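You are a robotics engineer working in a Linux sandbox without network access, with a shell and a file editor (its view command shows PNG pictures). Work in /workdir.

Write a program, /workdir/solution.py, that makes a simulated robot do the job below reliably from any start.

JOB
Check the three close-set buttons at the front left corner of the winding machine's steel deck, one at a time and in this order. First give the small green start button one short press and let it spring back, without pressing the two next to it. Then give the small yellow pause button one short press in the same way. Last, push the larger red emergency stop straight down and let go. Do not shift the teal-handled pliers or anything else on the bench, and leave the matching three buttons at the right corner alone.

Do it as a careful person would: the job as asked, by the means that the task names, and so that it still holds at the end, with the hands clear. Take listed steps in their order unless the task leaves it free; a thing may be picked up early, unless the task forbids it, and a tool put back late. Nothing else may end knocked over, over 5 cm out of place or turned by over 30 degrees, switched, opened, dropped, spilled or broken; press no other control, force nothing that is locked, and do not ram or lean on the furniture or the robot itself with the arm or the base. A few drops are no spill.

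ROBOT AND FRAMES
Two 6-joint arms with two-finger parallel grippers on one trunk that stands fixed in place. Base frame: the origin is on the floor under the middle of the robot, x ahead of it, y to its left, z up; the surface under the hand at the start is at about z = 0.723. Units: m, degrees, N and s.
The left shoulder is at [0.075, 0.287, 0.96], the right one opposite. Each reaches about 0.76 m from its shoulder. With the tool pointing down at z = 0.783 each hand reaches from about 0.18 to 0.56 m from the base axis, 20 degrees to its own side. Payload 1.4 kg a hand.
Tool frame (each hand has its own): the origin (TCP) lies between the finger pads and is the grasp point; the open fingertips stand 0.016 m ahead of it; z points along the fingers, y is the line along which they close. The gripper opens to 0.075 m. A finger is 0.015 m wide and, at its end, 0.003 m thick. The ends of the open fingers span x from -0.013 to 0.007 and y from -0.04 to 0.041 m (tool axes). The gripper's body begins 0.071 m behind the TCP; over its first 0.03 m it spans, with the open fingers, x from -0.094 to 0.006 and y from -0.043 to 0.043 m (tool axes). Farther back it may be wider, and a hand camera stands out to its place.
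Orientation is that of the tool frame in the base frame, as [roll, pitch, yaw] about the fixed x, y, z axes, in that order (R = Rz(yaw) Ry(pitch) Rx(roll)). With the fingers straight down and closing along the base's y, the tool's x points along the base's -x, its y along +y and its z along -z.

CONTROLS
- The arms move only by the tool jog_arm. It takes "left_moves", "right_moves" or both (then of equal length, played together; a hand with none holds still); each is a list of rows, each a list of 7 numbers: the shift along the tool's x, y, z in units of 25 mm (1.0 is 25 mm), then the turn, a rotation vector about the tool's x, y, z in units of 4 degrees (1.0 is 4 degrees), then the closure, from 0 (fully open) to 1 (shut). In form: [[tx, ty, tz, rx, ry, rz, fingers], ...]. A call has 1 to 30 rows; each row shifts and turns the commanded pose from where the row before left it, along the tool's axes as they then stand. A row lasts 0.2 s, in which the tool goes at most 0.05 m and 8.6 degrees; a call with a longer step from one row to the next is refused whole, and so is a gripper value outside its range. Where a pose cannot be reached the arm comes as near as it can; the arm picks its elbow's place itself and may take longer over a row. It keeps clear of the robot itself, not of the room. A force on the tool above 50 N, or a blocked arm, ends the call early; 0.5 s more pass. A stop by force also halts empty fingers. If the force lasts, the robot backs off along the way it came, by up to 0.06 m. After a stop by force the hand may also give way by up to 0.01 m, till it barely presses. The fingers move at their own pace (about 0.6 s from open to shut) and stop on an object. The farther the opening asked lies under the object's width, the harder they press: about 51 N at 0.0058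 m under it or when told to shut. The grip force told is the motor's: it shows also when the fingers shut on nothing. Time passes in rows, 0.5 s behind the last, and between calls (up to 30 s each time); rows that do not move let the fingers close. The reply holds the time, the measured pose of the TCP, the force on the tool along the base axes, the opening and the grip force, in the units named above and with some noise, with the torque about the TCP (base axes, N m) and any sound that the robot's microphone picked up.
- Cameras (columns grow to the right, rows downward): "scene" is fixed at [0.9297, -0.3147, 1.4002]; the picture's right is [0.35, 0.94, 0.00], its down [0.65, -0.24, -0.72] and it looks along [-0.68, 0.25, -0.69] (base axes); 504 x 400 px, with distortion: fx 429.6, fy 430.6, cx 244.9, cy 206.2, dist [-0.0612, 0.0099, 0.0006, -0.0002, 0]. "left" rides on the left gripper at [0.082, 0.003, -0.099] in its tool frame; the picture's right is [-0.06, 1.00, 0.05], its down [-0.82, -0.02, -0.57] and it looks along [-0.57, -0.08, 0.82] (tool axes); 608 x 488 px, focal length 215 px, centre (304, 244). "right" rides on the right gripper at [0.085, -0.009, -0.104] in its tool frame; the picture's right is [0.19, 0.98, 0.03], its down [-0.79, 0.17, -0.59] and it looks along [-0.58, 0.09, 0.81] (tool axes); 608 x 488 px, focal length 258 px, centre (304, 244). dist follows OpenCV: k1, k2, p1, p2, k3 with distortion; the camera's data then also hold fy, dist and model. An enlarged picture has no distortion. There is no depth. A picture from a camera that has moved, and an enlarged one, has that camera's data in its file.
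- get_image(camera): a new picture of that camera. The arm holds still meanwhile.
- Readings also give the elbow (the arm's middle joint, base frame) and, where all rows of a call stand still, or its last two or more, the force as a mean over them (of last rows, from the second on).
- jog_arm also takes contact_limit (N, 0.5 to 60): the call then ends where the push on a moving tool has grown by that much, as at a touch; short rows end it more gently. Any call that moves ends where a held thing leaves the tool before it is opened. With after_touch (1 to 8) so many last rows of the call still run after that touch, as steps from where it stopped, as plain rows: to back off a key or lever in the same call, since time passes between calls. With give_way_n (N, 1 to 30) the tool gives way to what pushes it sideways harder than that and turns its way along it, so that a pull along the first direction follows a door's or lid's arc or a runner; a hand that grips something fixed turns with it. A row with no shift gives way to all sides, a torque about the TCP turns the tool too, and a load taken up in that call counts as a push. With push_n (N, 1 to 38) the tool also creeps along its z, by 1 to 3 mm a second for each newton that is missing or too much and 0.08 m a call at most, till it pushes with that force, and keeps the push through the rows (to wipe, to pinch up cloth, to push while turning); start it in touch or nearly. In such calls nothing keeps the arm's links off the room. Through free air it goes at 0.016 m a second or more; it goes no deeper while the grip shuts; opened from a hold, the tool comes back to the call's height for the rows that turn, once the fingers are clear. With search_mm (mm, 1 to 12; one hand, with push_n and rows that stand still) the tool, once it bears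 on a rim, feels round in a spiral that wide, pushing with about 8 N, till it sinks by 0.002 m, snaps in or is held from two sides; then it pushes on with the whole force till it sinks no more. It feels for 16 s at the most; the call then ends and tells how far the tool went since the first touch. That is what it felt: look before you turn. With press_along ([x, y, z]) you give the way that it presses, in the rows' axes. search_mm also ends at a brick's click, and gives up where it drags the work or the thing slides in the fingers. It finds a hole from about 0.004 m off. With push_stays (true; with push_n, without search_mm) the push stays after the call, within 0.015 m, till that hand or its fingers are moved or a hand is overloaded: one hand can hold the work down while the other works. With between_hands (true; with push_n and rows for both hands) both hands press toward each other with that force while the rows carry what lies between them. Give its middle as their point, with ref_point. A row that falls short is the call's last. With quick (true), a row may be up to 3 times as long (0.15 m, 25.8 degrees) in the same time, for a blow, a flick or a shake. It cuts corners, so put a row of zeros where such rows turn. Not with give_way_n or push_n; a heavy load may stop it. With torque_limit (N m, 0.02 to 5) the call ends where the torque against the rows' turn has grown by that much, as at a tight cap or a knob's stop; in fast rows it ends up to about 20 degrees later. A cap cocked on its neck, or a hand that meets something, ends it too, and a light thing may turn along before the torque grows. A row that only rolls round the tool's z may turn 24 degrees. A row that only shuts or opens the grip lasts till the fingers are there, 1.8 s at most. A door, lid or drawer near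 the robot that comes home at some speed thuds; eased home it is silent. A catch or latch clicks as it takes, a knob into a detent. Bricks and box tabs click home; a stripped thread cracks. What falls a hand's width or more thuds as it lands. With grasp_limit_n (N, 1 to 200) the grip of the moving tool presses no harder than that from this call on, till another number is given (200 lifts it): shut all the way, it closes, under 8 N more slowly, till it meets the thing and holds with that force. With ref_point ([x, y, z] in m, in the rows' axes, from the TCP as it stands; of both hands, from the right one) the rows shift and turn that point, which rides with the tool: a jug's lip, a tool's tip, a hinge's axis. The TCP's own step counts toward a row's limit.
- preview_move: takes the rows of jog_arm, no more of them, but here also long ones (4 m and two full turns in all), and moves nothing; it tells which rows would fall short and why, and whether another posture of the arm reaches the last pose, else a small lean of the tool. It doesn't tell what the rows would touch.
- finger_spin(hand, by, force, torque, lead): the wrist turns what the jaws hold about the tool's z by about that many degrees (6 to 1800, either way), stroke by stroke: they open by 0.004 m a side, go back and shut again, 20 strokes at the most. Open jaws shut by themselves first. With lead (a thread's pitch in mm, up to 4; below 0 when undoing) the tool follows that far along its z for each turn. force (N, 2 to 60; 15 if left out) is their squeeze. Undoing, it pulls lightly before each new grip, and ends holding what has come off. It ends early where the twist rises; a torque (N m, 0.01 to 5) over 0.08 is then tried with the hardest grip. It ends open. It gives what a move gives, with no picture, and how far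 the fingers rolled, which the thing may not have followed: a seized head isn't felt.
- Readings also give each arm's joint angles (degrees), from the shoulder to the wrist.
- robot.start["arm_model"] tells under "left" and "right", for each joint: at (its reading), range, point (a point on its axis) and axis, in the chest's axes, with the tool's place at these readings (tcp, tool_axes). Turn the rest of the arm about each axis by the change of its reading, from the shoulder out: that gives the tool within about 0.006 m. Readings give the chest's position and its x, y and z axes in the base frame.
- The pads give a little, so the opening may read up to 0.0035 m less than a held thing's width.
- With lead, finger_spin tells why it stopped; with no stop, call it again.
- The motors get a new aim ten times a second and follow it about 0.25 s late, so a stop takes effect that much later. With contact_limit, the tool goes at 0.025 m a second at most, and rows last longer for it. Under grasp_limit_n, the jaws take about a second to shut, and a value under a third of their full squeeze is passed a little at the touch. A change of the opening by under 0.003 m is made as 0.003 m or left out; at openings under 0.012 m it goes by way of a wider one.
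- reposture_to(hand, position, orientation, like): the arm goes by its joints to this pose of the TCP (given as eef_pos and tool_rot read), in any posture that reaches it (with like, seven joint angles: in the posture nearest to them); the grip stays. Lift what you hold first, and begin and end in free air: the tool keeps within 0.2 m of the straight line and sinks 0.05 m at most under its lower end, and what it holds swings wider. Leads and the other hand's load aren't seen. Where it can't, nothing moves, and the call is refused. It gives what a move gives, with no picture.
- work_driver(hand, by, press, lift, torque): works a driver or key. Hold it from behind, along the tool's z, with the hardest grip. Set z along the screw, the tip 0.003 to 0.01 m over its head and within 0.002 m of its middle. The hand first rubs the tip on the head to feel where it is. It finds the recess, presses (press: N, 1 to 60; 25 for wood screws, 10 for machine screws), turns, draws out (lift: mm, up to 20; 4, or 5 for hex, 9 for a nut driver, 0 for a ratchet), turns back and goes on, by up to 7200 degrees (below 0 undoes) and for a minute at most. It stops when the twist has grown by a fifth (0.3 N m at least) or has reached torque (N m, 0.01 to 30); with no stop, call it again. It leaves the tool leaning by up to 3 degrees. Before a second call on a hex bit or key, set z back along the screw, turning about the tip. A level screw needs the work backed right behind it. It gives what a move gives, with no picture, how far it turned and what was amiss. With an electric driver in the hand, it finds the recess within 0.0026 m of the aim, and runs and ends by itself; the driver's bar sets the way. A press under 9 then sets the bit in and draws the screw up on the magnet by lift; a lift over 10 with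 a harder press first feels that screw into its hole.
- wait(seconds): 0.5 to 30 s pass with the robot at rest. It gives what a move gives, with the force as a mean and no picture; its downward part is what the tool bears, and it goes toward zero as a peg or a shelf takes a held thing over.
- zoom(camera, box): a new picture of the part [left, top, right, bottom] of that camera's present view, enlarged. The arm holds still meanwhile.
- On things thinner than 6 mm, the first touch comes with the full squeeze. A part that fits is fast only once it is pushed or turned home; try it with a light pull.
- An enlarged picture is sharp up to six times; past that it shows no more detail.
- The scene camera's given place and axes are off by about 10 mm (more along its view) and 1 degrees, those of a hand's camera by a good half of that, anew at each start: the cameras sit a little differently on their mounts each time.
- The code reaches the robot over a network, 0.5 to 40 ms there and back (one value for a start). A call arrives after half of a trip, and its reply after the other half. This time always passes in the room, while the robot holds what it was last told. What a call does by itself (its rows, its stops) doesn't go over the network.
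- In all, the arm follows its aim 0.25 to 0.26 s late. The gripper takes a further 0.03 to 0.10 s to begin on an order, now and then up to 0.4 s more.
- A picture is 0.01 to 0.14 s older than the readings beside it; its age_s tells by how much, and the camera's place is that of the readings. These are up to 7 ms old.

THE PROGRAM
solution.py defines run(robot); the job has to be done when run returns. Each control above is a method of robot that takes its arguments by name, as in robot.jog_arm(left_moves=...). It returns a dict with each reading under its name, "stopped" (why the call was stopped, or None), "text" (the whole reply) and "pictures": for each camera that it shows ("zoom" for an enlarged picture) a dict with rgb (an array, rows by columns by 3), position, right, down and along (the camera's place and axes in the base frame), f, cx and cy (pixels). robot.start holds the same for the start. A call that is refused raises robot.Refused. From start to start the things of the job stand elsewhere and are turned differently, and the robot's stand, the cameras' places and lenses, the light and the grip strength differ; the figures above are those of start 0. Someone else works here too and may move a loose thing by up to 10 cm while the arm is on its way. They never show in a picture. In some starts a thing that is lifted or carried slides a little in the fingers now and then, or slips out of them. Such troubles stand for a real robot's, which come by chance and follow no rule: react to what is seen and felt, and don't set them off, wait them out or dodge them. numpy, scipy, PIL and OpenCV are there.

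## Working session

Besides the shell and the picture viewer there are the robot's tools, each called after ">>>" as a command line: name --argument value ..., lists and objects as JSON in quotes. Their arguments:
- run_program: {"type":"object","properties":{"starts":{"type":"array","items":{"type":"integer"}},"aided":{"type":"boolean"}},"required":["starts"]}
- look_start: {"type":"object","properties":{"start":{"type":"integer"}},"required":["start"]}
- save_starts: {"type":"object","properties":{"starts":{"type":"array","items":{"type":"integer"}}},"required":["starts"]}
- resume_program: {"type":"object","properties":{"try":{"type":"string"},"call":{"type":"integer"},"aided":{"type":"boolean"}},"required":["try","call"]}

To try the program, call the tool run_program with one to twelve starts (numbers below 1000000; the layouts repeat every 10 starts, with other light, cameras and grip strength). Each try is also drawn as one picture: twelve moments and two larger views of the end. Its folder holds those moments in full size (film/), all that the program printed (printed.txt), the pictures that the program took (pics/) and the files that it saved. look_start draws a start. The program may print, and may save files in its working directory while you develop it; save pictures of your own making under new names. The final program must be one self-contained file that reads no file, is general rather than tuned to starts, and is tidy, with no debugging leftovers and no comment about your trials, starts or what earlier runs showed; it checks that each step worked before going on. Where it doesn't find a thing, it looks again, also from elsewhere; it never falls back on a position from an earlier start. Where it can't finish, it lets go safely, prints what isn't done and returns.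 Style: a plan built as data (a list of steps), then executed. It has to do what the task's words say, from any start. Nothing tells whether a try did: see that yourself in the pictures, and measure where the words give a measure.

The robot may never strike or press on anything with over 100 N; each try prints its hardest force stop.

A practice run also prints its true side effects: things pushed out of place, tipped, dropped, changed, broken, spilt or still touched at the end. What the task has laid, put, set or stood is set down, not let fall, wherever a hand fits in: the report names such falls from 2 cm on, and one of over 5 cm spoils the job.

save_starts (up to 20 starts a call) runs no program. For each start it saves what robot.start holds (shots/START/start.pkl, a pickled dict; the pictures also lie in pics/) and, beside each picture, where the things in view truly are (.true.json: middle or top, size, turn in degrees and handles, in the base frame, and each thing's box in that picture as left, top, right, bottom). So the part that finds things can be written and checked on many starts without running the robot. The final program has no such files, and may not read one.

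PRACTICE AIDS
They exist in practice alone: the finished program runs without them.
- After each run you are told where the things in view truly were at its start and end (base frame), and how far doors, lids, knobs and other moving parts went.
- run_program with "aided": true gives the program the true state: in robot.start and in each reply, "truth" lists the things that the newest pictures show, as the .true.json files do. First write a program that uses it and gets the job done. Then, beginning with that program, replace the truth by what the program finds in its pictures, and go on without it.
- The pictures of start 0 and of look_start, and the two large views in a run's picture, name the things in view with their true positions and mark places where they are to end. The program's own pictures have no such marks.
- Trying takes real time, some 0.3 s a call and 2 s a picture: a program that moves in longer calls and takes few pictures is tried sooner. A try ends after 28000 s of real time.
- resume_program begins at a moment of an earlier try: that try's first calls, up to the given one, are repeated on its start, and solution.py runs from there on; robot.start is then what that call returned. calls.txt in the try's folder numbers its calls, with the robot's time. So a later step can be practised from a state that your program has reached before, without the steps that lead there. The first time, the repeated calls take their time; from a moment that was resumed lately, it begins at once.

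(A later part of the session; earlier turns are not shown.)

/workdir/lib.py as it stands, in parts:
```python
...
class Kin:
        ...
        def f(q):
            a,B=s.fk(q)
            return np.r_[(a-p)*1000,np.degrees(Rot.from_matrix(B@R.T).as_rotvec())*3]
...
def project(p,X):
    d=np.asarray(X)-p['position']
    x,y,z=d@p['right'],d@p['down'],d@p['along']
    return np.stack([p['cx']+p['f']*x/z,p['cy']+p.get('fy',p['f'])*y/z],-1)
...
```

View /workdir/pics/a.png

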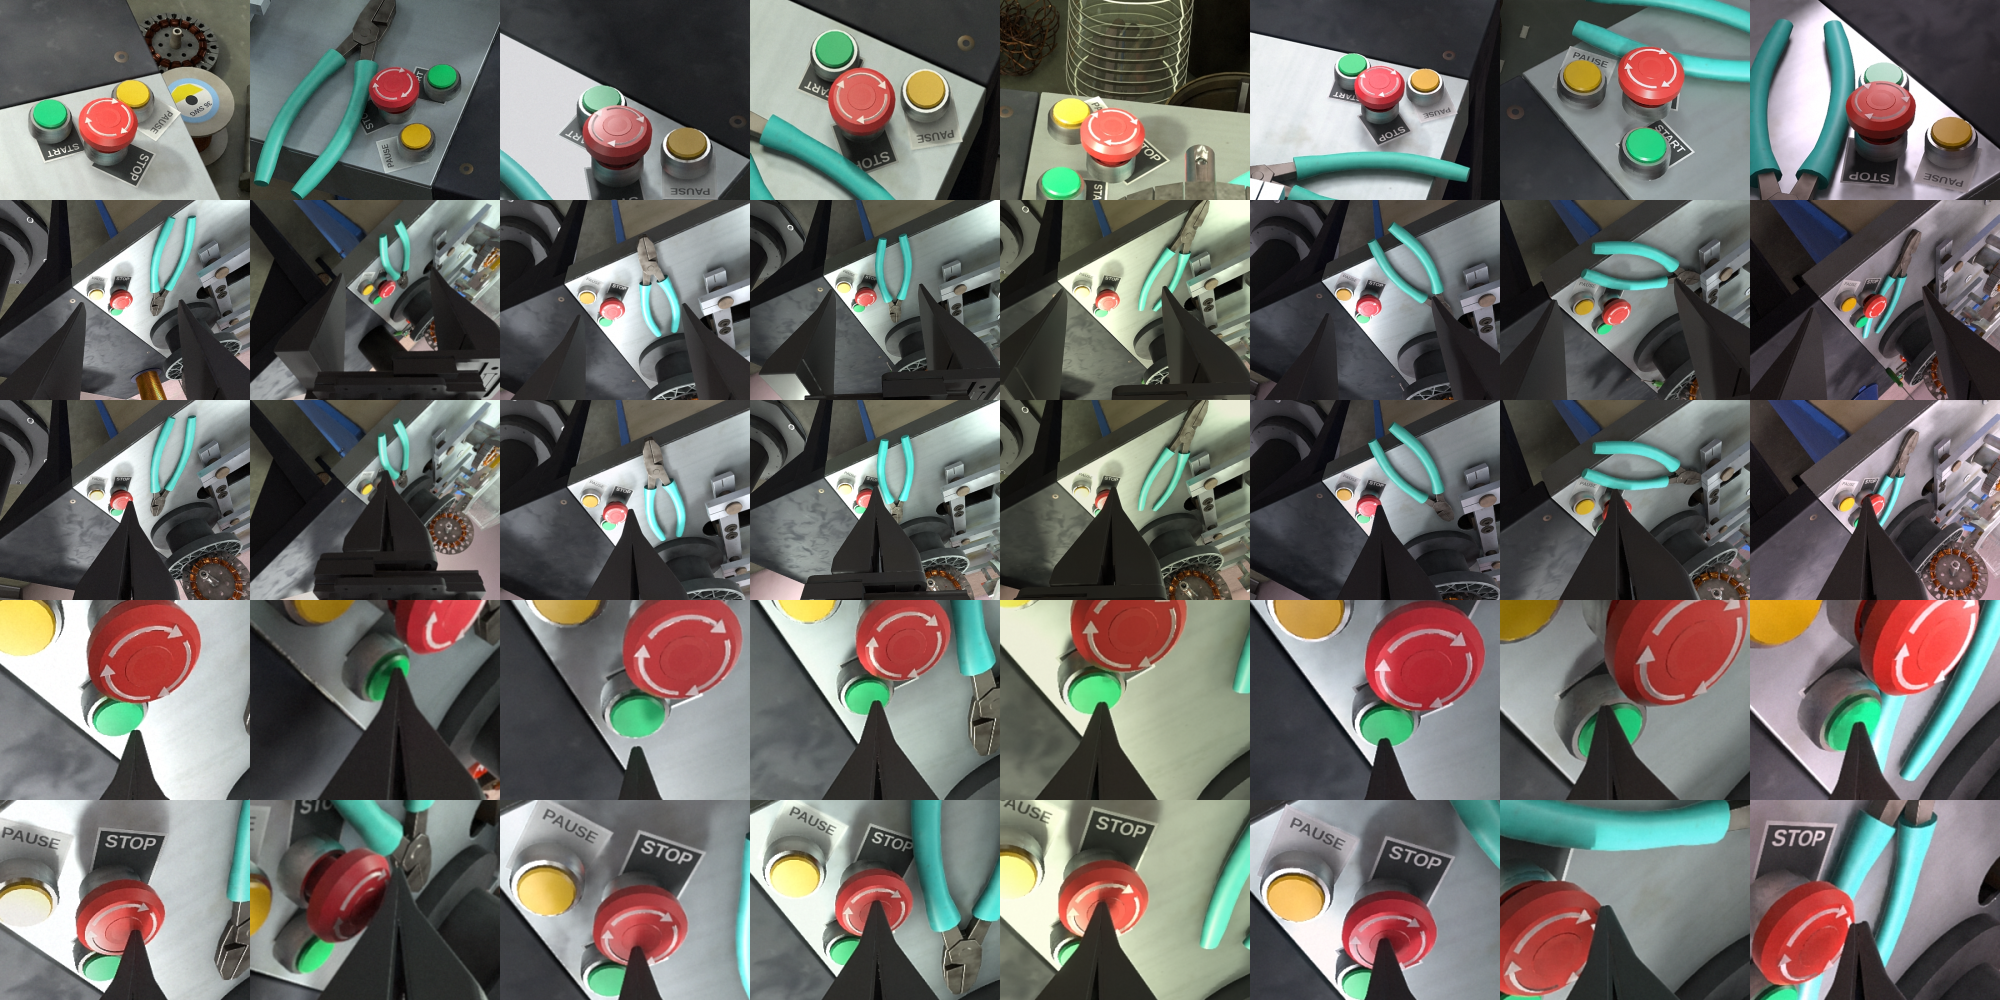

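```bash
cd /workdir && f(){ grep -v '^ *$' runs/004_start$1/printed.txt | sed 's/  */ /g; s/\[ /[/g; s/-0.0,/0,/g' | grep -E "$2" | cut -c1-170; }; f 6 '^E0|^E40|Etouch|^G0' | head -6; f 17 '^G |^E0|Etouch'; f 11 'Ep[0-2]'
python3 - <<'E'
from lib import *
for s in (0,11,2,13,4,5,6,17,1,9):
    d=pickle.load(open(f'shots/{s}/start.pkl','rb'));p=d['pictures']['left']
    R=Rot.from_euler('xyz',d['left_tool_rot'],degrees=True).as_matrix()
    print(s,R.T@(p['position']-d['left_eef_pos']),np.round(R.T@p['along'],2),p['f'],np.round(project(p,d['left_eef_pos']+R@[0.005,0,0.016])),'dist' in p)
E
```

```text
G0.02 t=12.8 tip [556.7 -39.7 853.9] err [0.5 -0.9 8.6] dq [-0. -0.8 -0.1 0.3 -0.4 -0.2] F [1.2, -1.0, 2.4] [0, 0, 0, 0, 0.0, 0.0]
G0.008 t=14.1 tip [557.4 -38.6 840.3] err [1.6 -1.8 9.9] dq [-0.1 -0.8 -0.6 0.5 -0.3 -0.1] F [1.2, -1.7, 2.0] [0.0018, 0, 0, 0, 0.0, -0.0]
E40 t=26.3 tip [585.3 -4.6 884.9] err [-0. 1.2 0.9] dq [-0.2 -0.8 1.4 -0.8 -0.2 -0.3] F [-8.6, 5.7, -3.2] [0, 0, 0, 0, 0.0, 21.8]
E0.02 t=27.8 tip [585.7 -7.7 870. ] err [0.4 -0.7 6.9] dq [-0. -0.7 -0. 0.2 -0.3 -0.2] F [1.7, -1.2, 1.0] [0, 0, 0, 0, 0.0, 21.8]
E0.008 t=29.1 tip [592.3 -10.2 861. ] err [7.3 -5.2 16. ] dq [0. -0.8 -0.9 -0.8 0.1 0. ] F [6.4, -3.6, 3.8] [0, 0, 0, 23.1, 0.0, 21.8]
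Etouch t=30.3 tip [597.3 -13.5 860.5] err [12.4 -8.4 27.4] dq [0. -1.4 -1.7 -1. -0. 0. ] F [7.5, -5.5, 7.5] [0, 0, 0, 45.0, 0.0, 21.8]
G [0.6 -0.043 0.842] Y [0.605 0.019 0.842] E [0.631 -0.014 0.856]
E0.02 t=27.5 tip [631.9 -16.2 880.4] err [1.2 1. 2.5] dq [-0.2 -1.5 3. -2.5 -0.2 -0.5] F [3.7, -2.2, 3.0] [0, 0, 0, 0, 0.0, 21.8]
E0.008 t=28.8 tip [631.8 -16.8 866.3] err [2.7 -0. 4.8] dq [-0.2 -1. 1.8 -2.1 -0.2 -0.5] F [-3.5, 1.9, 2.8] [0, 0, 0, 0, 0.0, 21.8]
Etouch t=29.9 tip [636.4 -18.7 865.9] err [7.3 -1.9 16.4] dq [-0.1 -1.5 1.1 -2.3 0.2 -0.5] F [3.7, -2.5, 4.0] [0, 0, 0, 0, 0.0, 21.8]
Ep0 t=32.9 tip [677.3 -8.7 862.7] err [20.5 -8.5 50.2] dq [-0. -2.7 -0.9 -3.6 0.5 -1. ] F [1.0, -0.1, 5.8] [0.83, -0.03, 6.76] [0, 0, 0, 0, 0.0, 21.9]
Ep1 t=34.2 tip [679.5 -10. 860.3] err [37.7 -16.8 78.8] dq [-0. -4.1 -1.7 -6.8 0.9 -1.4] F [-0.7, 0.6, 8.5] [-2.18, 1.13, 8.95] [0, 0, 0, 8.0, 0.0, 21.9]
Ep2 t=35.5 tip [681.2 -11. 858.4] err [56.1 -25.5 106.6] dq [-0. -5.2 -3. -9.2 0.9 -2.1] F [-6.5, 2.6, 11.3] [-7.02, 3.32, 11.79] [0, 0, 0, 20.0, 0.0, 21.9]
0 [ 0.0828  0.0016 -0.1002] [-0.56 -0.08  0.82] 215.1 [318. 241.] False
11 [ 0.0819  0.0036 -0.102 ] [-0.65 -0.1   0.75] 211.9 [319. 213.] False
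2 [ 0.0862  0.0086 -0.1024] [-0.54 -0.07  0.84] 236.4 [307. 251.] False
13 [ 0.0838  0.0043 -0.1033] [-0.62 -0.04  0.79] 205.0 [304. 227.] False
4 [ 0.0815  0.0039 -0.1034] [-0.57 -0.    0.82] 218.9 [298. 237.] False
5 [ 0.0861  0.003  -0.1001] [-0.57 -0.09  0.82] 228.0 [319. 242.] False
6 [ 0.0803  0.0046 -0.1037] [-0.56  0.    0.83] 256.0 [294. 236.] False
17 [ 0.0869  0.0133 -0.1056] [-0.61 -0.09  0.79] 253.8 [301. 228.] False
1 [ 0.0871  0.0035 -0.1055] [-0.59 -0.05  0.81] 258.1 [309. 235.] False
9 [ 0.0865  0.0099 -0.1057] [-0.6  -0.07  0.8 ] 205.6 [305. 232.] False
```

```bash
cd /workdir && python3 - <<'E'
import pickle,numpy as np
np.set_printoptions(precision=2,suppress=True,linewidth=200)
for s in (0,2,13,4,5,11,6,17):
    A=[r for r in pickle.load(open(f'runs/004_start{s}/rep.pkl','rb')) if r['side']=='left']
    R=[]
    for r in A:
        if r['r']['stopped']: break
        R.append(r)
    tau=np.array([r['J'].T@np.r_[r['r']['left_wrist_force'],r['r']['left_wrist_torque']] for r in R]);dq=np.radians([r['q']-r['qc'] for r in R])
    fit=[np.polyfit(dq[:,j],tau[:,j],1) for j in range(6)]
    print(s,'K',np.array([f[0] for f in fit]),'res',np.array([np.std(tau[:,j]-np.polyval(fit[j],dq[:,j])) for j in range(6)]))
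    if s in(11,):
        for r,t,d in zip(R,tau,dq):
            if r['tag'][:2] in('Ep','Et'): print(r['tag'],t,np.degrees(d),r['q'])
E
```

```text
0 K [73.25 82.76 78.01 19.43  9.83 17.47] res [0.25 1.15 1.63 1.23 0.13 0.22]
2 K [12.   78.92 74.38 34.66 10.42 -7.76] res [0.29 1.09 1.45 1.06 0.11 0.2 ]
13 K [48.34 78.58 85.38 13.69  9.34  6.31] res [0.2  1.29 1.66 1.4  0.07 0.26]
4 K [ 8.58 80.42 77.64  2.74 10.3  11.  ] res [0.34 1.55 1.28 1.46 0.12 0.24]
5 K [ 5.39 78.16 81.23  3.72 10.85 13.13] res [0.26 1.11 1.5  1.16 0.1  0.21]
11 K [43.15 90.86 65.25 12.96  6.61 11.3 ] res [0.35 1.14 1.32 1.12 0.14 0.19]
Etouch [ 0.39 -2.19 -1.52 -0.67 -0.1  -0.14] [-0.14 -1.26 -0.27 -0.88 -0.3  -0.58] [ 28.1  61.7  51.1  18.7  82.4 -74.9]
Ep0 [-0.21 -3.84 -2.61 -1.13  0.12 -0.24] [-0.04 -2.71 -0.94 -3.64  0.47 -1.  ] [ 28.2  61.9  51.5  17.7  82.9 -74.7]
Ep1 [-0.19 -5.51 -3.41 -1.34  0.23 -0.26] [-0.04 -4.06 -1.7  -6.81  0.85 -1.42] [ 28.2  62.2  51.8  16.3  83.  -74.5]
Ep2 [ 0.37 -6.94 -3.45 -0.97  0.21 -0.24] [-0.04 -5.21 -2.97 -9.2   0.94 -2.05] [ 28.2  62.7  51.6  15.7  82.8 -74.5]
Ep3 [ 0.52 -9.19 -4.97 -1.66  0.2  -0.3 ] [ -0.14  -6.07  -4.65 -11.3    1.11  -2.69] [ 28.1  63.5  51.   15.4  82.7 -74.5]
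Ep4 [  0.46 -11.7   -7.55  -3.2    0.18  -0.62] [  0.16  -7.34  -5.12 -14.51   1.68  -2.72] [ 28.4  63.9  51.6  14.   83.  -73.9]
Ep5 [  0.3  -14.13  -8.67  -3.51   0.31  -0.73] [  0.26  -8.8   -5.69 -16.82   1.96  -3.16] [ 28.5  64.1  52.1  13.5  83.  -73.7]
Ep6 [ -0.1  -14.52  -8.23  -3.03   0.44  -0.57] [  0.16  -9.17  -7.96 -19.02   2.24  -3.89] [ 28.4  65.4  50.9  13.1  83.  -73.8]
6 K [ 27.72  81.91 100.38  13.87  11.    12.24] res [0.3  1.64 1.25 1.49 0.08 0.26]
17 K [55.42 63.31 60.26 -1.55  6.77  6.63] res [0.34 1.61 1.35 1.26 0.13 0.22]
```

```bash
cd /workdir && cat > fw.py <<'E'
from lib import *
from PIL import Image
def warp(l,x0=0.006,ys=(-0.075,0.075),zs=(0.03,-0.07),res=0.00025,dc=np.zeros(3)):
    p=dict(l['pic']);pos,R=l['pose'];p['position']=p['position']+R@dc
    Y,Z=np.meshgrid(np.arange(ys[0],ys[1],res),np.arange(zs[0],zs[1],-res))
    X=np.stack([Y*0+x0,Y,Z],-1)@R.T+pos
    uv=project(p,X).astype(np.float32)
    return cv2.remap(p['rgb'],uv[...,0],uv[...,1],cv2.INTER_LINEAR)
if __name__=='__main__':
    ims=[]
    for s in (0,13,4):
        L={l['tag']:l for l in pickle.load(open(f'runs/004_start{s}/log.pkl','rb')) if l['cam']=='left'}
        col=[]
        for t in ('open','shut'):
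            im=(255*(warp(L[t])/255.)**0.55).astype(np.uint8)
            for y in (-0.0375,0,0.0375): cv2.drawMarker(im,(int((y+0.075)/0.00025),int(0.014/0.00025)),(255,255,0),0,9)
            col.append(im)
        ims.append(np.vstack(col))
    Image.fromarray(np.hstack(ims)).save('pics/a.png')
E
python3 fw.py
```

```text
(no output)
```

View /workdir/pics/a.png

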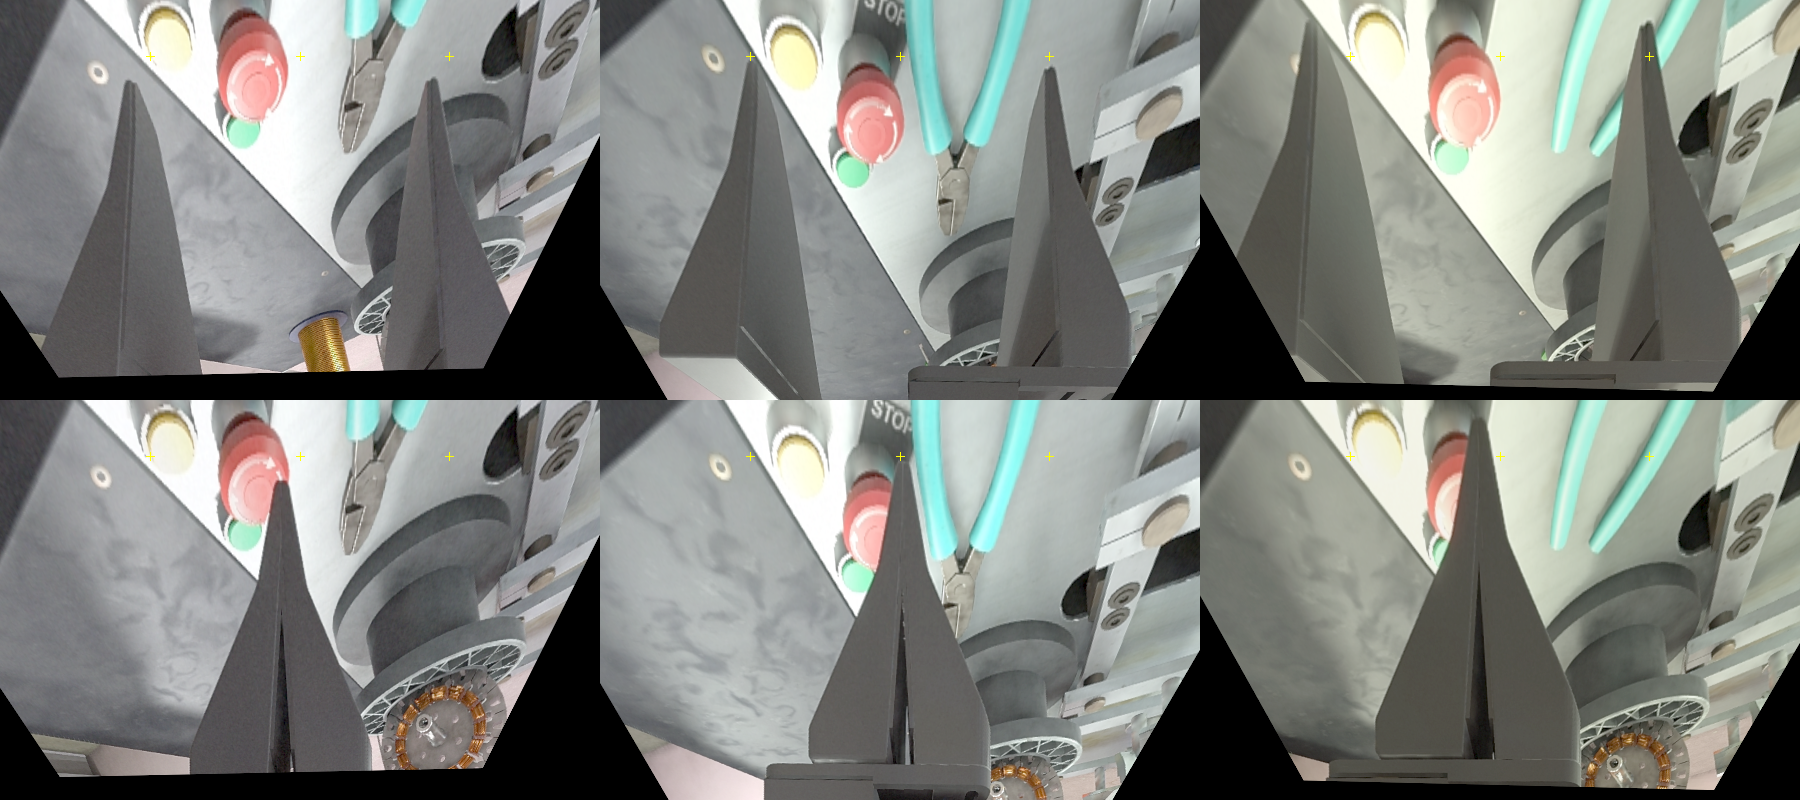

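```bash
cd /workdir && cat > vis.py <<'E'
from dataclasses import dataclass, field, replace

import cv2
import numpy as np
from scipy.ndimage import gaussian_filter1d
from scipy.optimize import least_squares
from scipy.spatial.transform import Rotation

UP = np.array([0.0, 0.0, 1.0])

# The three buttons at the machine's nominal size. Their frame: the origin lies midway between the
# tops of the small caps, y runs from green to yellow, x toward the red head, z up. The buttons at
# the right corner are the mirror image of these, so they do not fit this model.
BUTTON_TOPS = {
    "green": np.array([0.0, -0.0290, 0.0]),
    "yellow": np.array([0.0, 0.0290, 0.0]),
    "red": np.array([0.0262, 0.0, 0.0155]),
}
SMALL_CAP = [(0.0080, 0.0), (0.0090, -0.0010), (0.0090, -0.0025)]  # rings: radius, height
RED_HEAD = [(0.0120, 0.0), (0.0150, -0.0030), (0.0150, -0.0070), (0.0120, -0.0100), (0.0090, -0.0160)]
BUTTON_RINGS = {"green": SMALL_CAP, "yellow": SMALL_CAP, "red": RED_HEAD}
BUTTON_HUES = {"green": (143.0, 19.0), "yellow": (44.0, 17.0), "red": (354.0, 18.0)}  # middle, spread
BUTTONS_OVER_FLOOR = 0.779  # at the nominal size; it grows and shrinks with the buttons

# One finger in the tool frame, as lines of (x, distance outward from the pad, z).
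FINGER_END = [(0.006, 0.0002, 0.016), (0.006, 0.0012, 0.016)]
FINGER_FLANK = [(0.006, 0.0022, 0.0145), (0.006, 0.0059, -0.0100), (0.006, 0.0180, -0.0400)]
FINGER_BACK = [(-0.008, 0.0, 0.0130), (-0.045, 0.0, -0.0300)]


def turn_about_z(angle):
    return Rotation.from_rotvec(angle * UP).as_matrix()


def unit(vectors):
    return vectors / np.linalg.norm(vectors, axis=-1, keepdims=True)


def sample(image, pixels):
    """Values of an image at a table of sub-pixel places."""
    pixels = pixels.astype(np.float32)
    return cv2.remap(image, pixels[..., 0], pixels[..., 1], cv2.INTER_LINEAR, borderMode=cv2.BORDER_REPLICATE)


def peaks(profiles, steps):
    """Place and height of the highest peak of each row."""
    rows = np.arange(len(profiles))
    at = np.argmax(profiles[:, 1:-1], axis=1) + 1
    before, top, after = (profiles[rows, at + k] for k in (-1, 0, 1))
    shift = np.clip(0.5 * (after - before) / np.maximum(2 * top - before - after, 1e-9), -1, 1)
    return steps[at] + shift * (steps[1] - steps[0]), top


class View:
    """A picture with the pinhole camera that took it."""

    def __init__(self, picture):
        self.rgb = np.ascontiguousarray(picture["rgb"])
        self.size = np.array(self.rgb.shape[1::-1])
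        self.position = np.array(picture["position"], float)
        axes = np.array([picture["right"], picture["down"], picture["along"]], float).T
        self.axes = Rotation.from_matrix(axes).as_matrix()
        self.f = float(picture["f"])
        self.centre = np.array([picture["cx"], picture["cy"]], float)

    def to_camera(self, points):
        return (points - self.position) @ self.axes

    def to_base(self, points):
        return self.position + points @ self.axes.T

    def pixels_of(self, camera_points):
        return self.centre + self.f * camera_points[..., :2] / np.maximum(camera_points[..., 2:], 1e-3)

    def project(self, points):
        return self.pixels_of(self.to_camera(points))

    def pixels_per_metre(self, point):
        return self.f / max(self.to_camera(point)[2], 0.02)

    def ray(self, pixel):
        return self.axes @ np.append((pixel - self.centre) / self.f, 1.0)

    def shows(self, pixels, margin=3):
        return np.all((pixels > margin) & (pixels < self.size - 1 - margin), axis=-1)


# ---------------------------------------------------------------- the fingers in the hand camera

@dataclass
class Fingers:
    """Where the tool frame truly lies in the frame of the hand camera."""
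    origin: np.ndarray
    axes: np.ndarray
    support: float = 0.0

    def to_camera(self, tool_points):
        return self.origin + tool_points @ self.axes.T

    def outline(self, view):
        """The shut fingers in a picture, as a polygon with some margin."""
        side = np.array([(0.006, 0.0030, 0.0175), (0.006, 0.0072, -0.010), (0.006, 0.0270, -0.059)])
        return view.pixels_of(self.to_camera(np.vstack([side, side[::-1] * [1, -1, 1]])))


def finger_edges(gap):
    """Points on the outline of both fingers at this opening, and the outline's direction there."""
    lines = [(FINGER_END, 4), (FINGER_FLANK, 14)] + ([(FINGER_BACK, 14)] if gap > 0.05 else [])
    points, directions = [], []
    for side in (-1, 1):
        for corners, count in lines:
            corners = (np.array(corners) + [0, gap / 2, 0]) * [1, side, 1]
            for a, b in zip(corners, corners[1:]):
                points += [a + (b - a) * t for t in np.linspace(0.06, 0.94, count)]
                directions += [unit(b - a)] * count
    return np.array(points), np.array(directions)


def fit_fingers(open_view, gap, shut_view, told):
    """Correct the told place of the tool by what changes between two pictures as the fingers shut."""
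    view = shut_view
    logs = [np.log(v.rgb.astype(np.float32).mean(axis=2) + 12) for v in (open_view, shut_view)]
    change = cv2.GaussianBlur(logs[0] - logs[1], (0, 0), 1.2)
    slope = np.dstack([cv2.Sobel(change, cv2.CV_32F, dx, 1 - dx, scale=1 / 8) for dx in (1, 0)])
    points, directions = (np.vstack(both) for both in zip(finger_edges(gap), finger_edges(0.0)))

    def outline(fingers):
        pixels = view.pixels_of(fingers.to_camera(points))
        along = unit(view.pixels_of(fingers.to_camera(points + 1e-4 * directions)) - pixels)
        return pixels, along[:, ::-1] * [1, -1]

    def moved(x):
        return Fingers(told.origin + x[:3], Rotation.from_rotvec(x[3:]).as_matrix() @ told.axes)

    normals = outline(told)[1]
    across = np.arange(-0.016, 0.0161, 0.0007)
    best_score, x = -1.0, np.zeros(6)
    for depth in np.arange(-0.03, 0.0301, 0.002):
        shifts = np.stack(np.meshgrid(across, across, [depth]), axis=-1).reshape(-1, 3)
        slopes = sample(slope, view.pixels_of(told.to_camera(points) + shifts[:, None]))
        scores = np.minimum(np.abs(np.einsum("kij,ij->ki", slopes, normals)), 0.07).mean(axis=1)
        if scores.max() > best_score:
            best_score, x[:3] = scores.max(), shifts[np.argmax(scores)]

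    spread = np.array([0.01, 0.01, 0.01, 0.008, 0.008, 0.008])
    for reach in (4.0, 3.0, 2.5):
        pixels, normals = outline(moved(x))
        steps = np.linspace(-reach, reach, 17)
        slopes = sample(slope, pixels[:, None] + steps[:, None] * normals[:, None])
        offset, strength = peaks(np.abs(np.einsum("ikj,ij->ik", slopes, normals)), steps)
        edges = pixels + offset[:, None] * normals
        weight = np.clip((strength - 0.02) / 0.06, 0, 1)

        def misses(x):
            return np.sum((view.pixels_of(moved(x).to_camera(points)) - edges) * normals, axis=1)

        x = least_squares(lambda x: np.append(weight * misses(x) / 0.6, x / spread), x,
                          loss="soft_l1", x_scale=spread).x
    DBG.update(fp=points, fe=edges, fn=normals, fw=weight, fm=misses(x), fx=x)
    return replace(moved(x), support=float(np.mean((np.abs(misses(x)) < 0.9) & (strength > 0.025))))


# ---------------------------------------------------------------- the buttons in a picture

@dataclass
class Cluster:
    """The three buttons as one picture shows them; the tilt takes up the camera's error."""
    origin: np.ndarray
    yaw: float
    scale: float
    tilt: np.ndarray = field(default_factory=lambda: np.zeros(2))
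    sunk: dict = field(default_factory=lambda: dict.fromkeys(BUTTON_TOPS, 0.0))
    support: dict = field(default_factory=dict)

    @property
    def axes(self):
        return Rotation.from_rotvec(np.append(self.tilt, 0.0)).as_matrix() @ turn_about_z(self.yaw)

    def place(self, name, points=0.0):
        """Points given from the top of one button, in the base frame."""
        return self.origin + self.scale * (BUTTON_TOPS[name] - self.sunk[name] * UP + points) @ self.axes.T

    @property
    def quality(self):
        return sum(self.support.values())

    @property
    def trusted(self):
        return self.support["red"] >= 0.5 and self.quality >= 1.4


def ring_points(name):
    angle = np.linspace(0, 2 * np.pi, 96, endpoint=False)
    return np.vstack([np.column_stack([r * np.cos(angle), r * np.sin(angle), np.full_like(angle, z)])
                      for r, z in BUTTON_RINGS[name]])


def colour_maps(rgb):
    """For each button, how strongly every pixel has its colour, with the colour cast taken out."""
    image = cv2.GaussianBlur(rgb.astype(np.float32), (0, 0), 0.8)
    top, low = image.max(axis=2), image.min(axis=2)
    grey = (top - low < 0.25 * top) & (top > 60) & (top < 245)
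    if grey.sum() > 200:
        cast = np.median(image[grey] / image[grey].mean(axis=1, keepdims=True), axis=0)
        image = image / cast
    r, g, b = np.moveaxis(image / (image.max(axis=2, keepdims=True) + 25), 2, 0)
    x, y = r - (g + b) / 2, (g - b) * np.sqrt(0.75)
    hue, vivid = np.degrees(np.arctan2(y, x)), np.hypot(x, y)
    maps = {}
    for name, (middle, spread) in BUTTON_HUES.items():
        off = np.abs((hue - middle + 180) % 360 - 180)
        maps[name] = (vivid * np.clip((spread + 8 - off) / 8, 0, 1)).astype(np.float32)
    return maps


def blobs(colour_map, most=12):
    """Middle and radius of the roundish patches of a colour, the most vivid first."""
    found = []
    for level in (0.42, 0.27, 0.14):
        mask = cv2.morphologyEx((colour_map > level).astype(np.uint8), cv2.MORPH_CLOSE, np.ones((3, 3), np.uint8))
        for contour in cv2.findContours(mask, cv2.RETR_EXTERNAL, cv2.CHAIN_APPROX_SIMPLE)[0]:
            middle, radius = cv2.minEnclosingCircle(contour)
            middle, area = np.array(middle), cv2.contourArea(contour)
            known = any(np.linalg.norm(middle - m) + abs(radius - r) < 0.2 * r + 1 for m, r in found)
            if area > max(6, 0.25 * np.pi * radius ** 2) and not known:
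                found.append((middle, radius))
    return found[:most * 3]


def guess_clusters(view, maps, scale):
    """Rough poses, one for each red patch with a green or yellow one at the right distance from it."""
    small = [(name, *blob) for name in ("green", "yellow") for blob in blobs(maps[name])]
    guesses = []
    for red_pixel, red_radius in blobs(maps["red"]):
        for name, pixel, radius in small:
            red_ray, ray = view.ray(red_pixel), view.ray(pixel)
            if max(red_ray[2], ray[2]) > -0.15 or not 0.25 < radius / red_radius < 1.1:
                continue
            if not 0.6 < np.linalg.norm(pixel - red_pixel) / red_radius < 4.0:
                continue
            red_middle = BUTTON_TOPS["red"] - 0.005 * UP
            link = scale * (BUTTON_TOPS[name] - 0.001 * UP - red_middle)
            red_ray, ray = red_ray / -red_ray[2], ray / -ray[2]
            a, b = (ray - red_ray)[:2], -link[2] * ray[:2]
            roots = np.roots([a @ a, 2 * a @ b, b @ b - link[:2] @ link[:2]])
            drop = roots.real.max()
            seen = drop * a + b
            yaw = np.arctan2(link[0] * seen[1] - link[1] * seen[0], link[:2] @ seen)
            red_place = view.position + drop * red_ray
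            size = red_radius / view.pixels_per_metre(red_place) / (scale * RED_HEAD[1][0])
            if drop > 0.03 and abs(yaw) < np.radians(50) and 0.65 < size < 1.7:
                guesses.append(Cluster(red_place - scale * turn_about_z(yaw) @ red_middle, yaw, scale))

    def colour_under(cluster):
        return sum(np.sqrt(sample(maps[name], view.project(cluster.place(name, 0.6 * ring_points(name)))[None]).mean())
                   for name in BUTTON_TOPS)

    return sorted(guesses, key=colour_under, reverse=True)


def inside(polygon, pixels, margin=0.0):
    polygon = polygon.astype(np.float32)
    return np.array([cv2.pointPolygonTest(polygon, (float(u), float(v)), True) > -margin for u, v in pixels])


def find_rims(view, maps, cluster, reach, cover):
    """For each button: model points of its outline, their normals, and the colour edges near them."""
    angle = np.linspace(0, 2 * np.pi, 40, endpoint=False)
    normals = np.column_stack([np.cos(angle), np.sin(angle)])
    red_hull = cv2.convexHull(view.project(cluster.place("red", ring_points("red"))).astype(np.float32))
    rims = {}
    for name in BUTTON_TOPS:
        points = ring_points(name)
        pixels = view.project(cluster.place(name, points))
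        outermost = np.argmax(pixels @ normals.T, axis=0)
        points, pixels = points[outermost], pixels[outermost]
        millimetre = 0.001 * view.pixels_per_metre(cluster.place(name))
        steps = np.linspace(-1, 1, 41) * max(1000 * reach * millimetre, 4.0)
        profile = sample(maps[name], pixels[:, None] + steps[:, None] * normals[:, None])
        profile = np.maximum.accumulate(profile[:, ::-1], axis=1)[:, ::-1]
        offset, _ = peaks(-gaussian_filter1d(profile, 1.0 / (steps[1] - steps[0]), axis=1, order=1), steps)
        weight = np.clip((profile[:, 0] - profile[:, -1] - 0.05) / 0.15, 0, 1) * view.shows(pixels)
        if name != "red":
            weight *= ~inside(red_hull, pixels, 0.7 * millimetre)
        if cover is not None:
            weight *= ~inside(cover, pixels)
        rims[name] = (points, normals, pixels + offset[:, None] * normals, weight, max(millimetre, 1.5))
    return rims


def refine_cluster(view, maps, guess, tilt_spread, cover=None, loose=None):
    """Fit the buttons' outlines to the colour edges; the loose button may also have sunk."""
    def posed(x):
        sunk = {**guess.sunk, loose: x[6]} if loose else guess.sunk
        return replace(guess, origin=guess.origin + x[:3], yaw=guess.yaw + x[3], tilt=guess.tilt + x[4:6], sunk=sunk)

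    def misses(x):
        cluster = posed(x)
        return {name: np.sum((view.project(cluster.place(name, points)) - edges) * normals, axis=1) / millimetre
                for name, (points, normals, edges, _, millimetre) in rims.items()}

    def cost(x):
        errors = np.concatenate([miss * rims[name][3] for name, miss in misses(x).items()]) / tolerance
        return np.append(np.sign(errors) * np.sqrt(np.log1p(errors ** 2)), x / spread)

    spread = np.array([0.05, 0.05, 0.05, 0.2, tilt_spread, tilt_spread, 0.01])
    x = np.zeros(7)
    x[6] = guess.sunk[loose] if loose else 0.0
    for reach in (0.006, 0.004, 0.002, 0.0015):
        tolerance = 270 * reach
        rims = find_rims(view, maps, posed(x), reach, cover)
        x = least_squares(cost, x, x_scale=spread, max_nfev=12).x
    support = {name: float(np.mean((np.abs(miss) < 0.6) & (rims[name][3] > 0.3))) for name, miss in misses(x).items()}
    DBG.update(rims=rims)
    return replace(posed(x), support=support)


def find_cluster(view, scale, tilt_spread, cover=None, expected=None, loose=None):
    """The left three buttons in a picture, or None."""
    maps = colour_maps(view.rgb)
    fits = []
    if expected is not None:
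        fits.append(refine_cluster(view, maps, expected, tilt_spread, cover, loose))
    if not fits or fits[0].quality < 2.1:
        for guess in guess_clusters(view, maps, scale)[:4]:
            if expected is not None:
                guess = replace(guess, tilt=expected.tilt, sunk=expected.sunk)
            fits.append(refine_cluster(view, maps, guess, tilt_spread, cover, loose))
            if fits[-1].quality >= 2.1:
                break
    return max((fit for fit in fits if fit.trusted), key=lambda fit: fit.quality, default=None)
DBG = {}
E
cat > tf.py <<'E'
import vis,pickle,time
from vis import *
np.set_printoptions(precision=2,suppress=True,linewidth=200)
def load(s,run='004'):
    L={l['tag']:l for l in pickle.load(open(f'runs/{run}_start{s}/log.pkl','rb')) if l['cam']=='left'}
    o,c=View(L['open']['pic']),View(L['shut']['pic']);p,R=L['shut']['pose']
    return o,L['open']['gap'],c,Fingers(c.to_camera(p),c.axes.T@R)
if __name__=='__main__':
  M=[];W=[];X=[]
  for s in (0,11,2,13,4,5,6,17):
    a=load(s);t=time.process_time();F=fit_fingers(*a)
    print(s,DBG['fx'][:3]*1000,np.degrees(DBG['fx'][3:]),round(F.support,2),round(time.process_time()-t,2))
    M.append(DBG['fm']);W.append(DBG['fw']*(abs(DBG['fm'])<2));X.append(DBG['fx'])
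  M,W=np.array(M),np.array(W);m=(M*W).sum(0)/(W.sum(0)+1e-6)
  print(np.mean(X,0)*1000)
  for a,b in ((0,46),(46,92),(92,124),(124,156)): print(np.round(m[a:b:2],1))
E
python3 tf.py
```

```text
0 [-4.91  3.45 -2.37] [-0.66 -0.02 -0.1 ] 0.75 0.38
11 [-0.8  -3.57  4.61] [-1.21 -1.09 -0.02] 0.7 0.38
2 [ 1.91  3.28 -2.63] [-0.9  -0.37 -0.33] 0.72 0.37
13 [0.6  0.61 1.65] [-1.01  0.16  0.64] 0.77 0.36
4 [-4.58 -4.36 -6.41] [-0.7  -0.14  0.1 ] 0.79 0.36
5 [-5.95  6.12 -7.53] [-0.84  0.11 -0.23] 0.77 0.39
6 [ -0.13  -2.02 -11.43] [-1.18  0.24 -0.04] 0.65 0.39
17 [-3.52  7.38 -8.51] [-1.21  0.45 -0.33] 0.7 0.4
[ -2.17   1.36  -4.08 -16.83  -1.43  -0.71]
[-0.2 -0.  -0.3  0.   0.1  0.2  0.3  0.4  0.6  0.2  0.2 -0.1 -0.  -0.1 -0.  -0.1 -1.8  0.  -1.7 -1.6 -0.9  0.2  1. ]
[ 0.4 -0.4  0.   0.3 -0.1 -0.  -0.2 -0.4 -1.  -0.1 -0.3 -0.1  0.1 -0.1  0.6 -0.5 -1.1 -0.1  0.8  1.6  0.9 -0.3 -1. ]
[-0.4 -0.3 -0.8 -0.7 -0.5 -0.3 -0.1  0.   0.5 -0.2 -0.4 -0.3 -0.2  0.   0.   0.1]
[-0.4 -0.1  0.5  1.   0.6  0.3  0.2 -0.2 -0.5  0.3  0.3  0.7  0.3 -0.3 -0.  -0.9]
```

```bash
cd /workdir && cat > tf2.py <<'E'
from tf import *
from PIL import Image
S=(0,11,2,13,4,5,6,17);D=[load(s) for s in S]
def setp(p):
    p=p/1000
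    vis.FINGER_END=[(0.006,0.0002,0.016),(0.006,0.0011,0.016)]
    vis.FINGER_FLANK=[(0.006,p[0],0.0145),(0.006+p[1]*0.45,p[2],p[3]),(0.006+p[1],p[4],-0.040)]
    vis.FINGER_BACK=[(p[5],0,0.013),(p[6],0,-0.008),(p[7],0,-0.03)]
p=np.array([2.2,1,5.9,-10,18,-9,-27,-45.]);p0=p.copy()
sp=np.array([0.005]*3+[0.008]*3)
for it in range(5):
    setp(p);obs=[]
    for a in D:
        F=fit_fingers(*a);obs.append((dict(DBG),F.support))
    def f(z):
        setp(z[:len(p)]);out=[(z[:len(p)]-p0)/5]
        for i,(a,(o,_)) in enumerate(zip(D,obs)):
            x=z[len(p)+6*i:][:6]/1000
            pts=np.vstack([finger_edges(a[1])[0],finger_edges(0)[0]])
            F=Fingers(a[3].origin+x[:3],Rotation.from_rotvec(x[3:]).as_matrix()@a[3].axes)
            out+=[o['fw']*np.sum((a[2].pixels_of(F.to_camera(pts))-o['fe'])*o['fn'],1)/0.6,x/sp]
        return np.concatenate(out)
    z=least_squares(f,np.r_[p,np.ravel([o['fx'] for o,_ in obs])*1000],loss='soft_l1',max_nfev=8).x
    p=z[:len(p)];print(p,np.array([s for _,s in obs]))
print(z[len(p):].reshape(-1,6))
setp(p);ims=[]
for a in D[1:2]+D[6:]:
    F=fit_fingers(*a)
    im=(255*(np.minimum(a[0].rgb,a[2].rgb)/255)**0.5).astype(np.uint8)
    im=cv2.resize(im,None,fx=2,fy=2)
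    for q in a[2].pixels_of(F.to_camera(DBG['fp'])): cv2.circle(im,(int(round(q[0]*2+.5)),int(round(q[1]*2+.5))),1,(255,255,0),-1)
    t=(a[2].pixels_of(F.to_camera(np.array([.006,0,.016])))*2).astype(int)
    ims.append(im[t[1]-60:t[1]+300,t[0]-330:t[0]+330])
Image.fromarray(np.hstack(ims)).save('pics/a.png')
E
python3 tf2.py
```

```text
[  1.91   0.56   6.22 -10.69  18.32 -13.52 -28.42 -42.47] [0.73 0.58 0.69 0.7  0.72 0.71 0.58 0.59]
[  1.9    0.58   6.28 -10.83  18.28 -13.84 -28.33 -41.83] [0.82 0.67 0.82 0.91 0.9  0.9  0.78 0.71]
[  1.9    0.58   6.27 -10.82  18.29 -13.84 -28.29 -41.9 ] [0.82 0.7  0.84 0.91 0.88 0.91 0.76 0.7 ]
[  1.9    0.59   6.28 -10.83  18.29 -13.83 -28.31 -41.88] [0.82 0.7  0.83 0.91 0.88 0.9  0.76 0.71]
[  1.9    0.58   6.27 -10.82  18.29 -13.83 -28.3  -41.89] [0.82 0.68 0.84 0.91 0.88 0.91 0.76 0.7 ]
[[ -4.96   3.64  -3.09   5.94  -2.24  -3.63]
 [ -0.77  -3.41   4.52  -3.85 -15.38  -2.07]
 [  1.88   3.41  -2.87   1.57 -10.43  -7.24]
 [  0.55   0.83   1.1    0.01   0.86   9.48]
 [ -4.59  -4.05  -7.19   3.04  -4.08   0.87]
 [ -5.96   6.29  -7.96   1.63  -3.54  -5.62]
 [ -0.11  -1.76 -12.    -4.37   0.6   -1.32]
 [ -3.63   7.59  -8.16  -8.79  -2.01  -7.19]]
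```

View /workdir/pics/a.png

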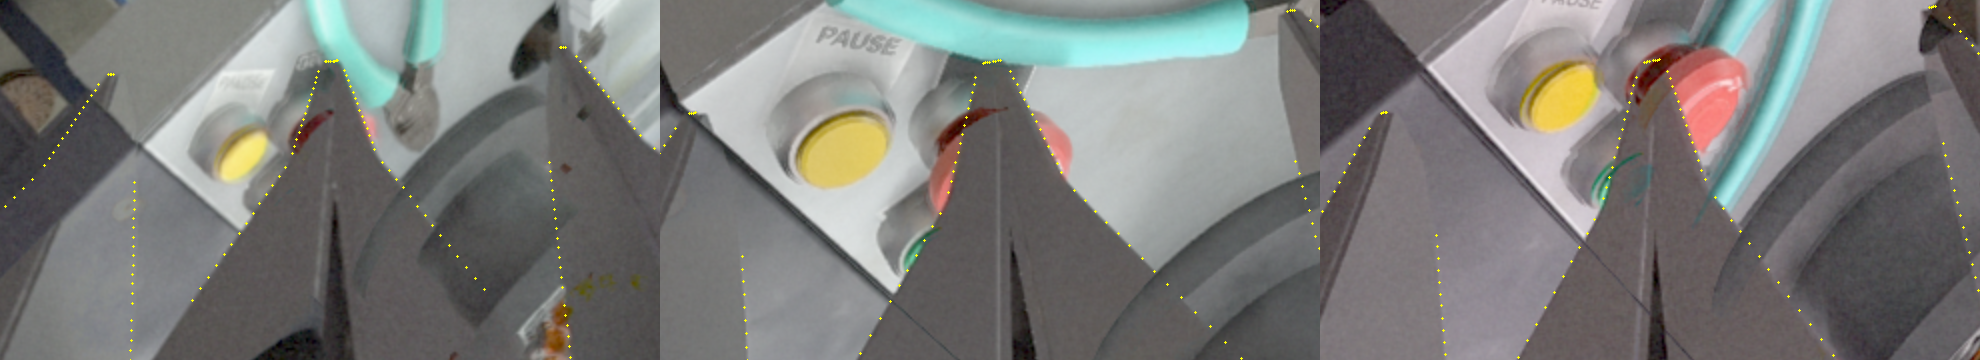

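```bash
cd /workdir && python3 - <<'E'
s=open('vis.py').read()
a=s.index('FINGER_END =');b=s.index('\n\n\ndef turn_about_z')
s=s[:a]+'''FINGER_END = [(0.006, 0.0002, 0.016), (0.006, 0.0011, 0.016)]
FINGER_FLANK = [(0.0060, 0.0019, 0.0145), (0.0063, 0.0063, -0.0108), (0.0066, 0.0183, -0.0400)]
FINGER_BACK = [(-0.0138, 0.0, 0.0130), (-0.0283, 0.0, -0.0080), (-0.0419, 0.0, -0.0300)]'''+s[b:]
s=s.replace("[(FINGER_BACK, 14)]","[(FINGER_BACK, 8)]").replace('0.0290','0.02925').replace('0.0262, 0.0,','0.0264, 0.001,').replace('0.779','0.777')
open('vis.py','w').write(s)
E
cat > tc.py <<'E'
from tf import *
import glob
from PIL import Image
SC={0:.4559,1:.512,2:.4457,3:.4514,4:.462,5:.4472,6:.5133,7:.5105,8:.451,9:.4433};SC={k:v/.478 for k,v in SC.items()}
def items():
    out=[]
    for s in (0,11,2,13,4,5,6,17):
        a=load(s);F=fit_fingers(*a)
        for l in pickle.load(open(f'runs/004_start{s}/log.pkl','rb')):
            v=View(l['pic'])
            cover=F.outline(v) if l['cam']=='left' and l['tag']!='open' else None
            out.append((s,l['tag'],l['cam'],v,cover,F,l))
    return out
def draw(v,c,size=250):
    im=v.rgb.copy()
    if c is None: return cv2.resize(im,(size,size))
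    P=np.vstack([v.project(c.place(n,ring_points(n))) for n in BUTTON_TOPS]);m=(P.min(0)+P.max(0))/2;w=np.ptp(P,axis=0).max()*1.15;k=size/w
    A=np.array([[k,0,size/2-k*m[0]],[0,k,size/2-k*m[1]]]);im=cv2.warpAffine(im,A,(size,size))
    for n in BUTTON_TOPS:
        h=cv2.convexHull((v.project(c.place(n,ring_points(n)))*k+A[:,2]).astype(np.float32))
        for q in h[::3,0]: cv2.circle(im,(int(round(q[0])),int(round(q[1]))),0,(0,0,255),-1)
    return im
def sheet(ims,cols,f='pics/a.png'):
    ims=ims+[ims[0]*0]*(-len(ims)%cols)
    Image.fromarray(np.vstack([np.hstack(ims[i:i+cols]) for i in range(0,len(ims),cols)])).save(f)
if __name__=='__main__':
    I=items();pickle.dump(I,open('items.pkl','wb'))
    I=[i for i in I if i[1] in('start','G40','Ghov','Y40','Yhov','E40','Ehov') and not(i[0]==6 and i[1]=='Ghov')]
    def setp(p):
        p=p/1000
        vis.BUTTON_TOPS['red']=np.array([p[0],p[1],p[2]])
        vis.SMALL_CAP[:]=[(p[3],0),(p[4],-p[5]),(p[4],-p[6])]
        vis.RED_HEAD[:]=[(p[7],0),(p[8],-p[9]),(p[8],-p[10]),(p[11],-p[12]),(p[13],-p[14])]
    p=np.array([26.4,1,15.5,8,9,1,2.5,12,15,3,7,12,10,9,16.]);p0=p.copy()
    for it in range(4):
        setp(p);obs=[];t=time.process_time()
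        for s,tag,cam,v,cover,F,l in I:
            ts=0.02 if cam=='scene' else 0.07
            c=find_cluster(v,SC[s%10],ts,cover)
            if c is None: print('miss',s,tag,end='; ');continue
            c=refine_cluster(v,colour_maps(v.rgb),c,ts,cover);obs.append((v,c,DBG['rims'],ts))
        def f1(o,x):
            v,c,rims,ts=o;c=replace(c,origin=c.origin+x[:3]/1000,yaw=c.yaw+x[3]/100,tilt=c.tilt+x[4:]/100)
            return np.r_[np.concatenate([w*((v.project(c.place(n,ring_points(n)))@N.T).max(0)-np.sum(E*N,1))/mm/0.25 for n,(P,N,E,w,mm) in rims.items()]),c.tilt/ts]
        X=np.zeros((len(obs),6))
        for gn in range(3):
            H=np.eye(len(p))/1.5**2;g=(p-p0)/1.5**2;keep=[]
            for o,x in zip(obs,X):
                setp(p);r=f1(o,x);w=1/np.sqrt(1+r**2);w[-2:]=1
                B=np.array([(f1(o,x+e*0.02)-r)/0.02 for e in np.eye(6)]).T*w[:,None]
                A=[]
                for e in np.eye(len(p)): setp(p+e*0.02);A.append((f1(o,x)-r)/0.02)
                A=np.array(A).T*w[:,None];r=r*w;Bi=np.linalg.pinv(B);Ap=A-B@Bi@A
                H+=Ap.T@Ap;g+=Ap.T@r;keep.append((Bi,A,r))
            dp=-np.linalg.solve(H,g);p=p+dp
            for x,(Bi,A,r) in zip(X,keep): x-=Bi@(r+A@dp)
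        print('\n',p,np.mean([o[1].quality for o in obs]),len(obs))
E
time python3 tc.py
```

```text
miss 0 start; miss 0 G40; miss 0 Y40; miss 0 Yhov; miss 0 Ehov; miss 11 start; miss 11 G40; miss 11 Yhov; miss 11 E40; miss 11 Ehov; miss 2 Ghov; miss 2 Y40; miss 2 Yhov; miss 2 Ehov; miss 13 start; miss 13 G40; miss 13 Ghov; miss 13 Yhov; miss 13 E40; miss 13 Ehov; miss 4 start; miss 4 G40; miss 4 Ghov; miss 4 Y40; miss 4 Yhov; miss 4 Ehov; miss 5 start; miss 5 G40; miss 5 Ghov; miss 5 Y40; miss 5 Yhov; miss 6 start; miss 6 G40; miss 6 Yhov; miss 6 Ehov; miss 17 start; miss 17 G40; miss 17 Ghov; miss 17 E40; 
 [26.55  1.43 13.96  8.21  9.59  1.28  3.35 13.91 15.09  1.49  6.91 12.   10.   10.68 14.15] 1.515625 16
miss 0 start; miss 0 G40; miss 0 Ghov; miss 0 Y40; miss 0 Ehov; miss 11 start; miss 11 G40; miss 11 Y40; miss 11 E40; miss 2 start; miss 2 Ghov; miss 2 Y40; miss 2 Yhov; miss 2 E40; miss 2 Ehov; miss 13 start; miss 13 G40; miss 13 Ghov; miss 13 Y40; miss 4 start; miss 4 Ghov; miss 4 Y40; miss 4 Yhov; miss 5 start; miss 5 G40; miss 5 Ghov; miss 5 Y40; miss 5 Yhov; miss 6 start; miss 6 G40; miss 6 Yhov; miss 6 E40; miss 6 Ehov; miss 17 start; miss 17 G40; miss 17 E40; miss 17 Ehov; 
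 [26.78  1.35 13.13  8.64 10.18  1.46  3.62 14.35 15.38  1.55  8.18 12.   10.   12.16 13.29] 1.6444444444444446 18
miss 0 start; miss 0 G40; miss 0 Ghov; miss 11 start; miss 11 G40; miss 11 Y40; miss 11 E40; miss 2 start; miss 2 G40; miss 2 Ghov; miss 2 Y40; miss 2 Yhov; miss 2 E40; miss 2 Ehov; miss 13 start; miss 13 G40; miss 13 Y40; miss 13 Yhov; miss 13 E40; miss 4 start; miss 4 G40; miss 4 Ghov; miss 4 Y40; miss 4 Yhov; miss 5 G40; miss 5 Y40; miss 5 Yhov; miss 5 E40; miss 5 Ehov; miss 6 start; miss 6 G40; miss 6 Yhov; miss 6 E40; miss 6 Ehov; miss 17 start; miss 17 Ehov; 
 [27.91  0.33 13.3   9.29 10.76  1.31  3.39 15.   15.97  1.32  8.9  12.   10.   13.3  13.12] 1.9749999999999999 19
miss 0 start; miss 0 G40; miss 0 Ghov; miss 0 Ehov; miss 11 start; miss 11 G40; miss 11 E40; miss 2 start; miss 2 G40; miss 2 Ghov; miss 2 Y40; miss 2 Yhov; miss 2 E40; miss 13 start; miss 13 G40; miss 13 Yhov; miss 4 start; miss 4 G40; miss 4 Ghov; miss 4 Yhov; miss 5 start; miss 5 G40; miss 5 Ehov; miss 6 start; miss 6 G40; miss 6 Yhov; miss 6 E40; miss 6 Ehov; miss 17 start; miss 17 G40; 
 [28.09 -0.2  12.8   9.48 10.86  1.25  3.18 15.25 16.23  1.26  9.41 12.   10.   14.1  12.64] 2.048 25
real	0m41.103s
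user	0m41.013s
sys	0m0.816s
```

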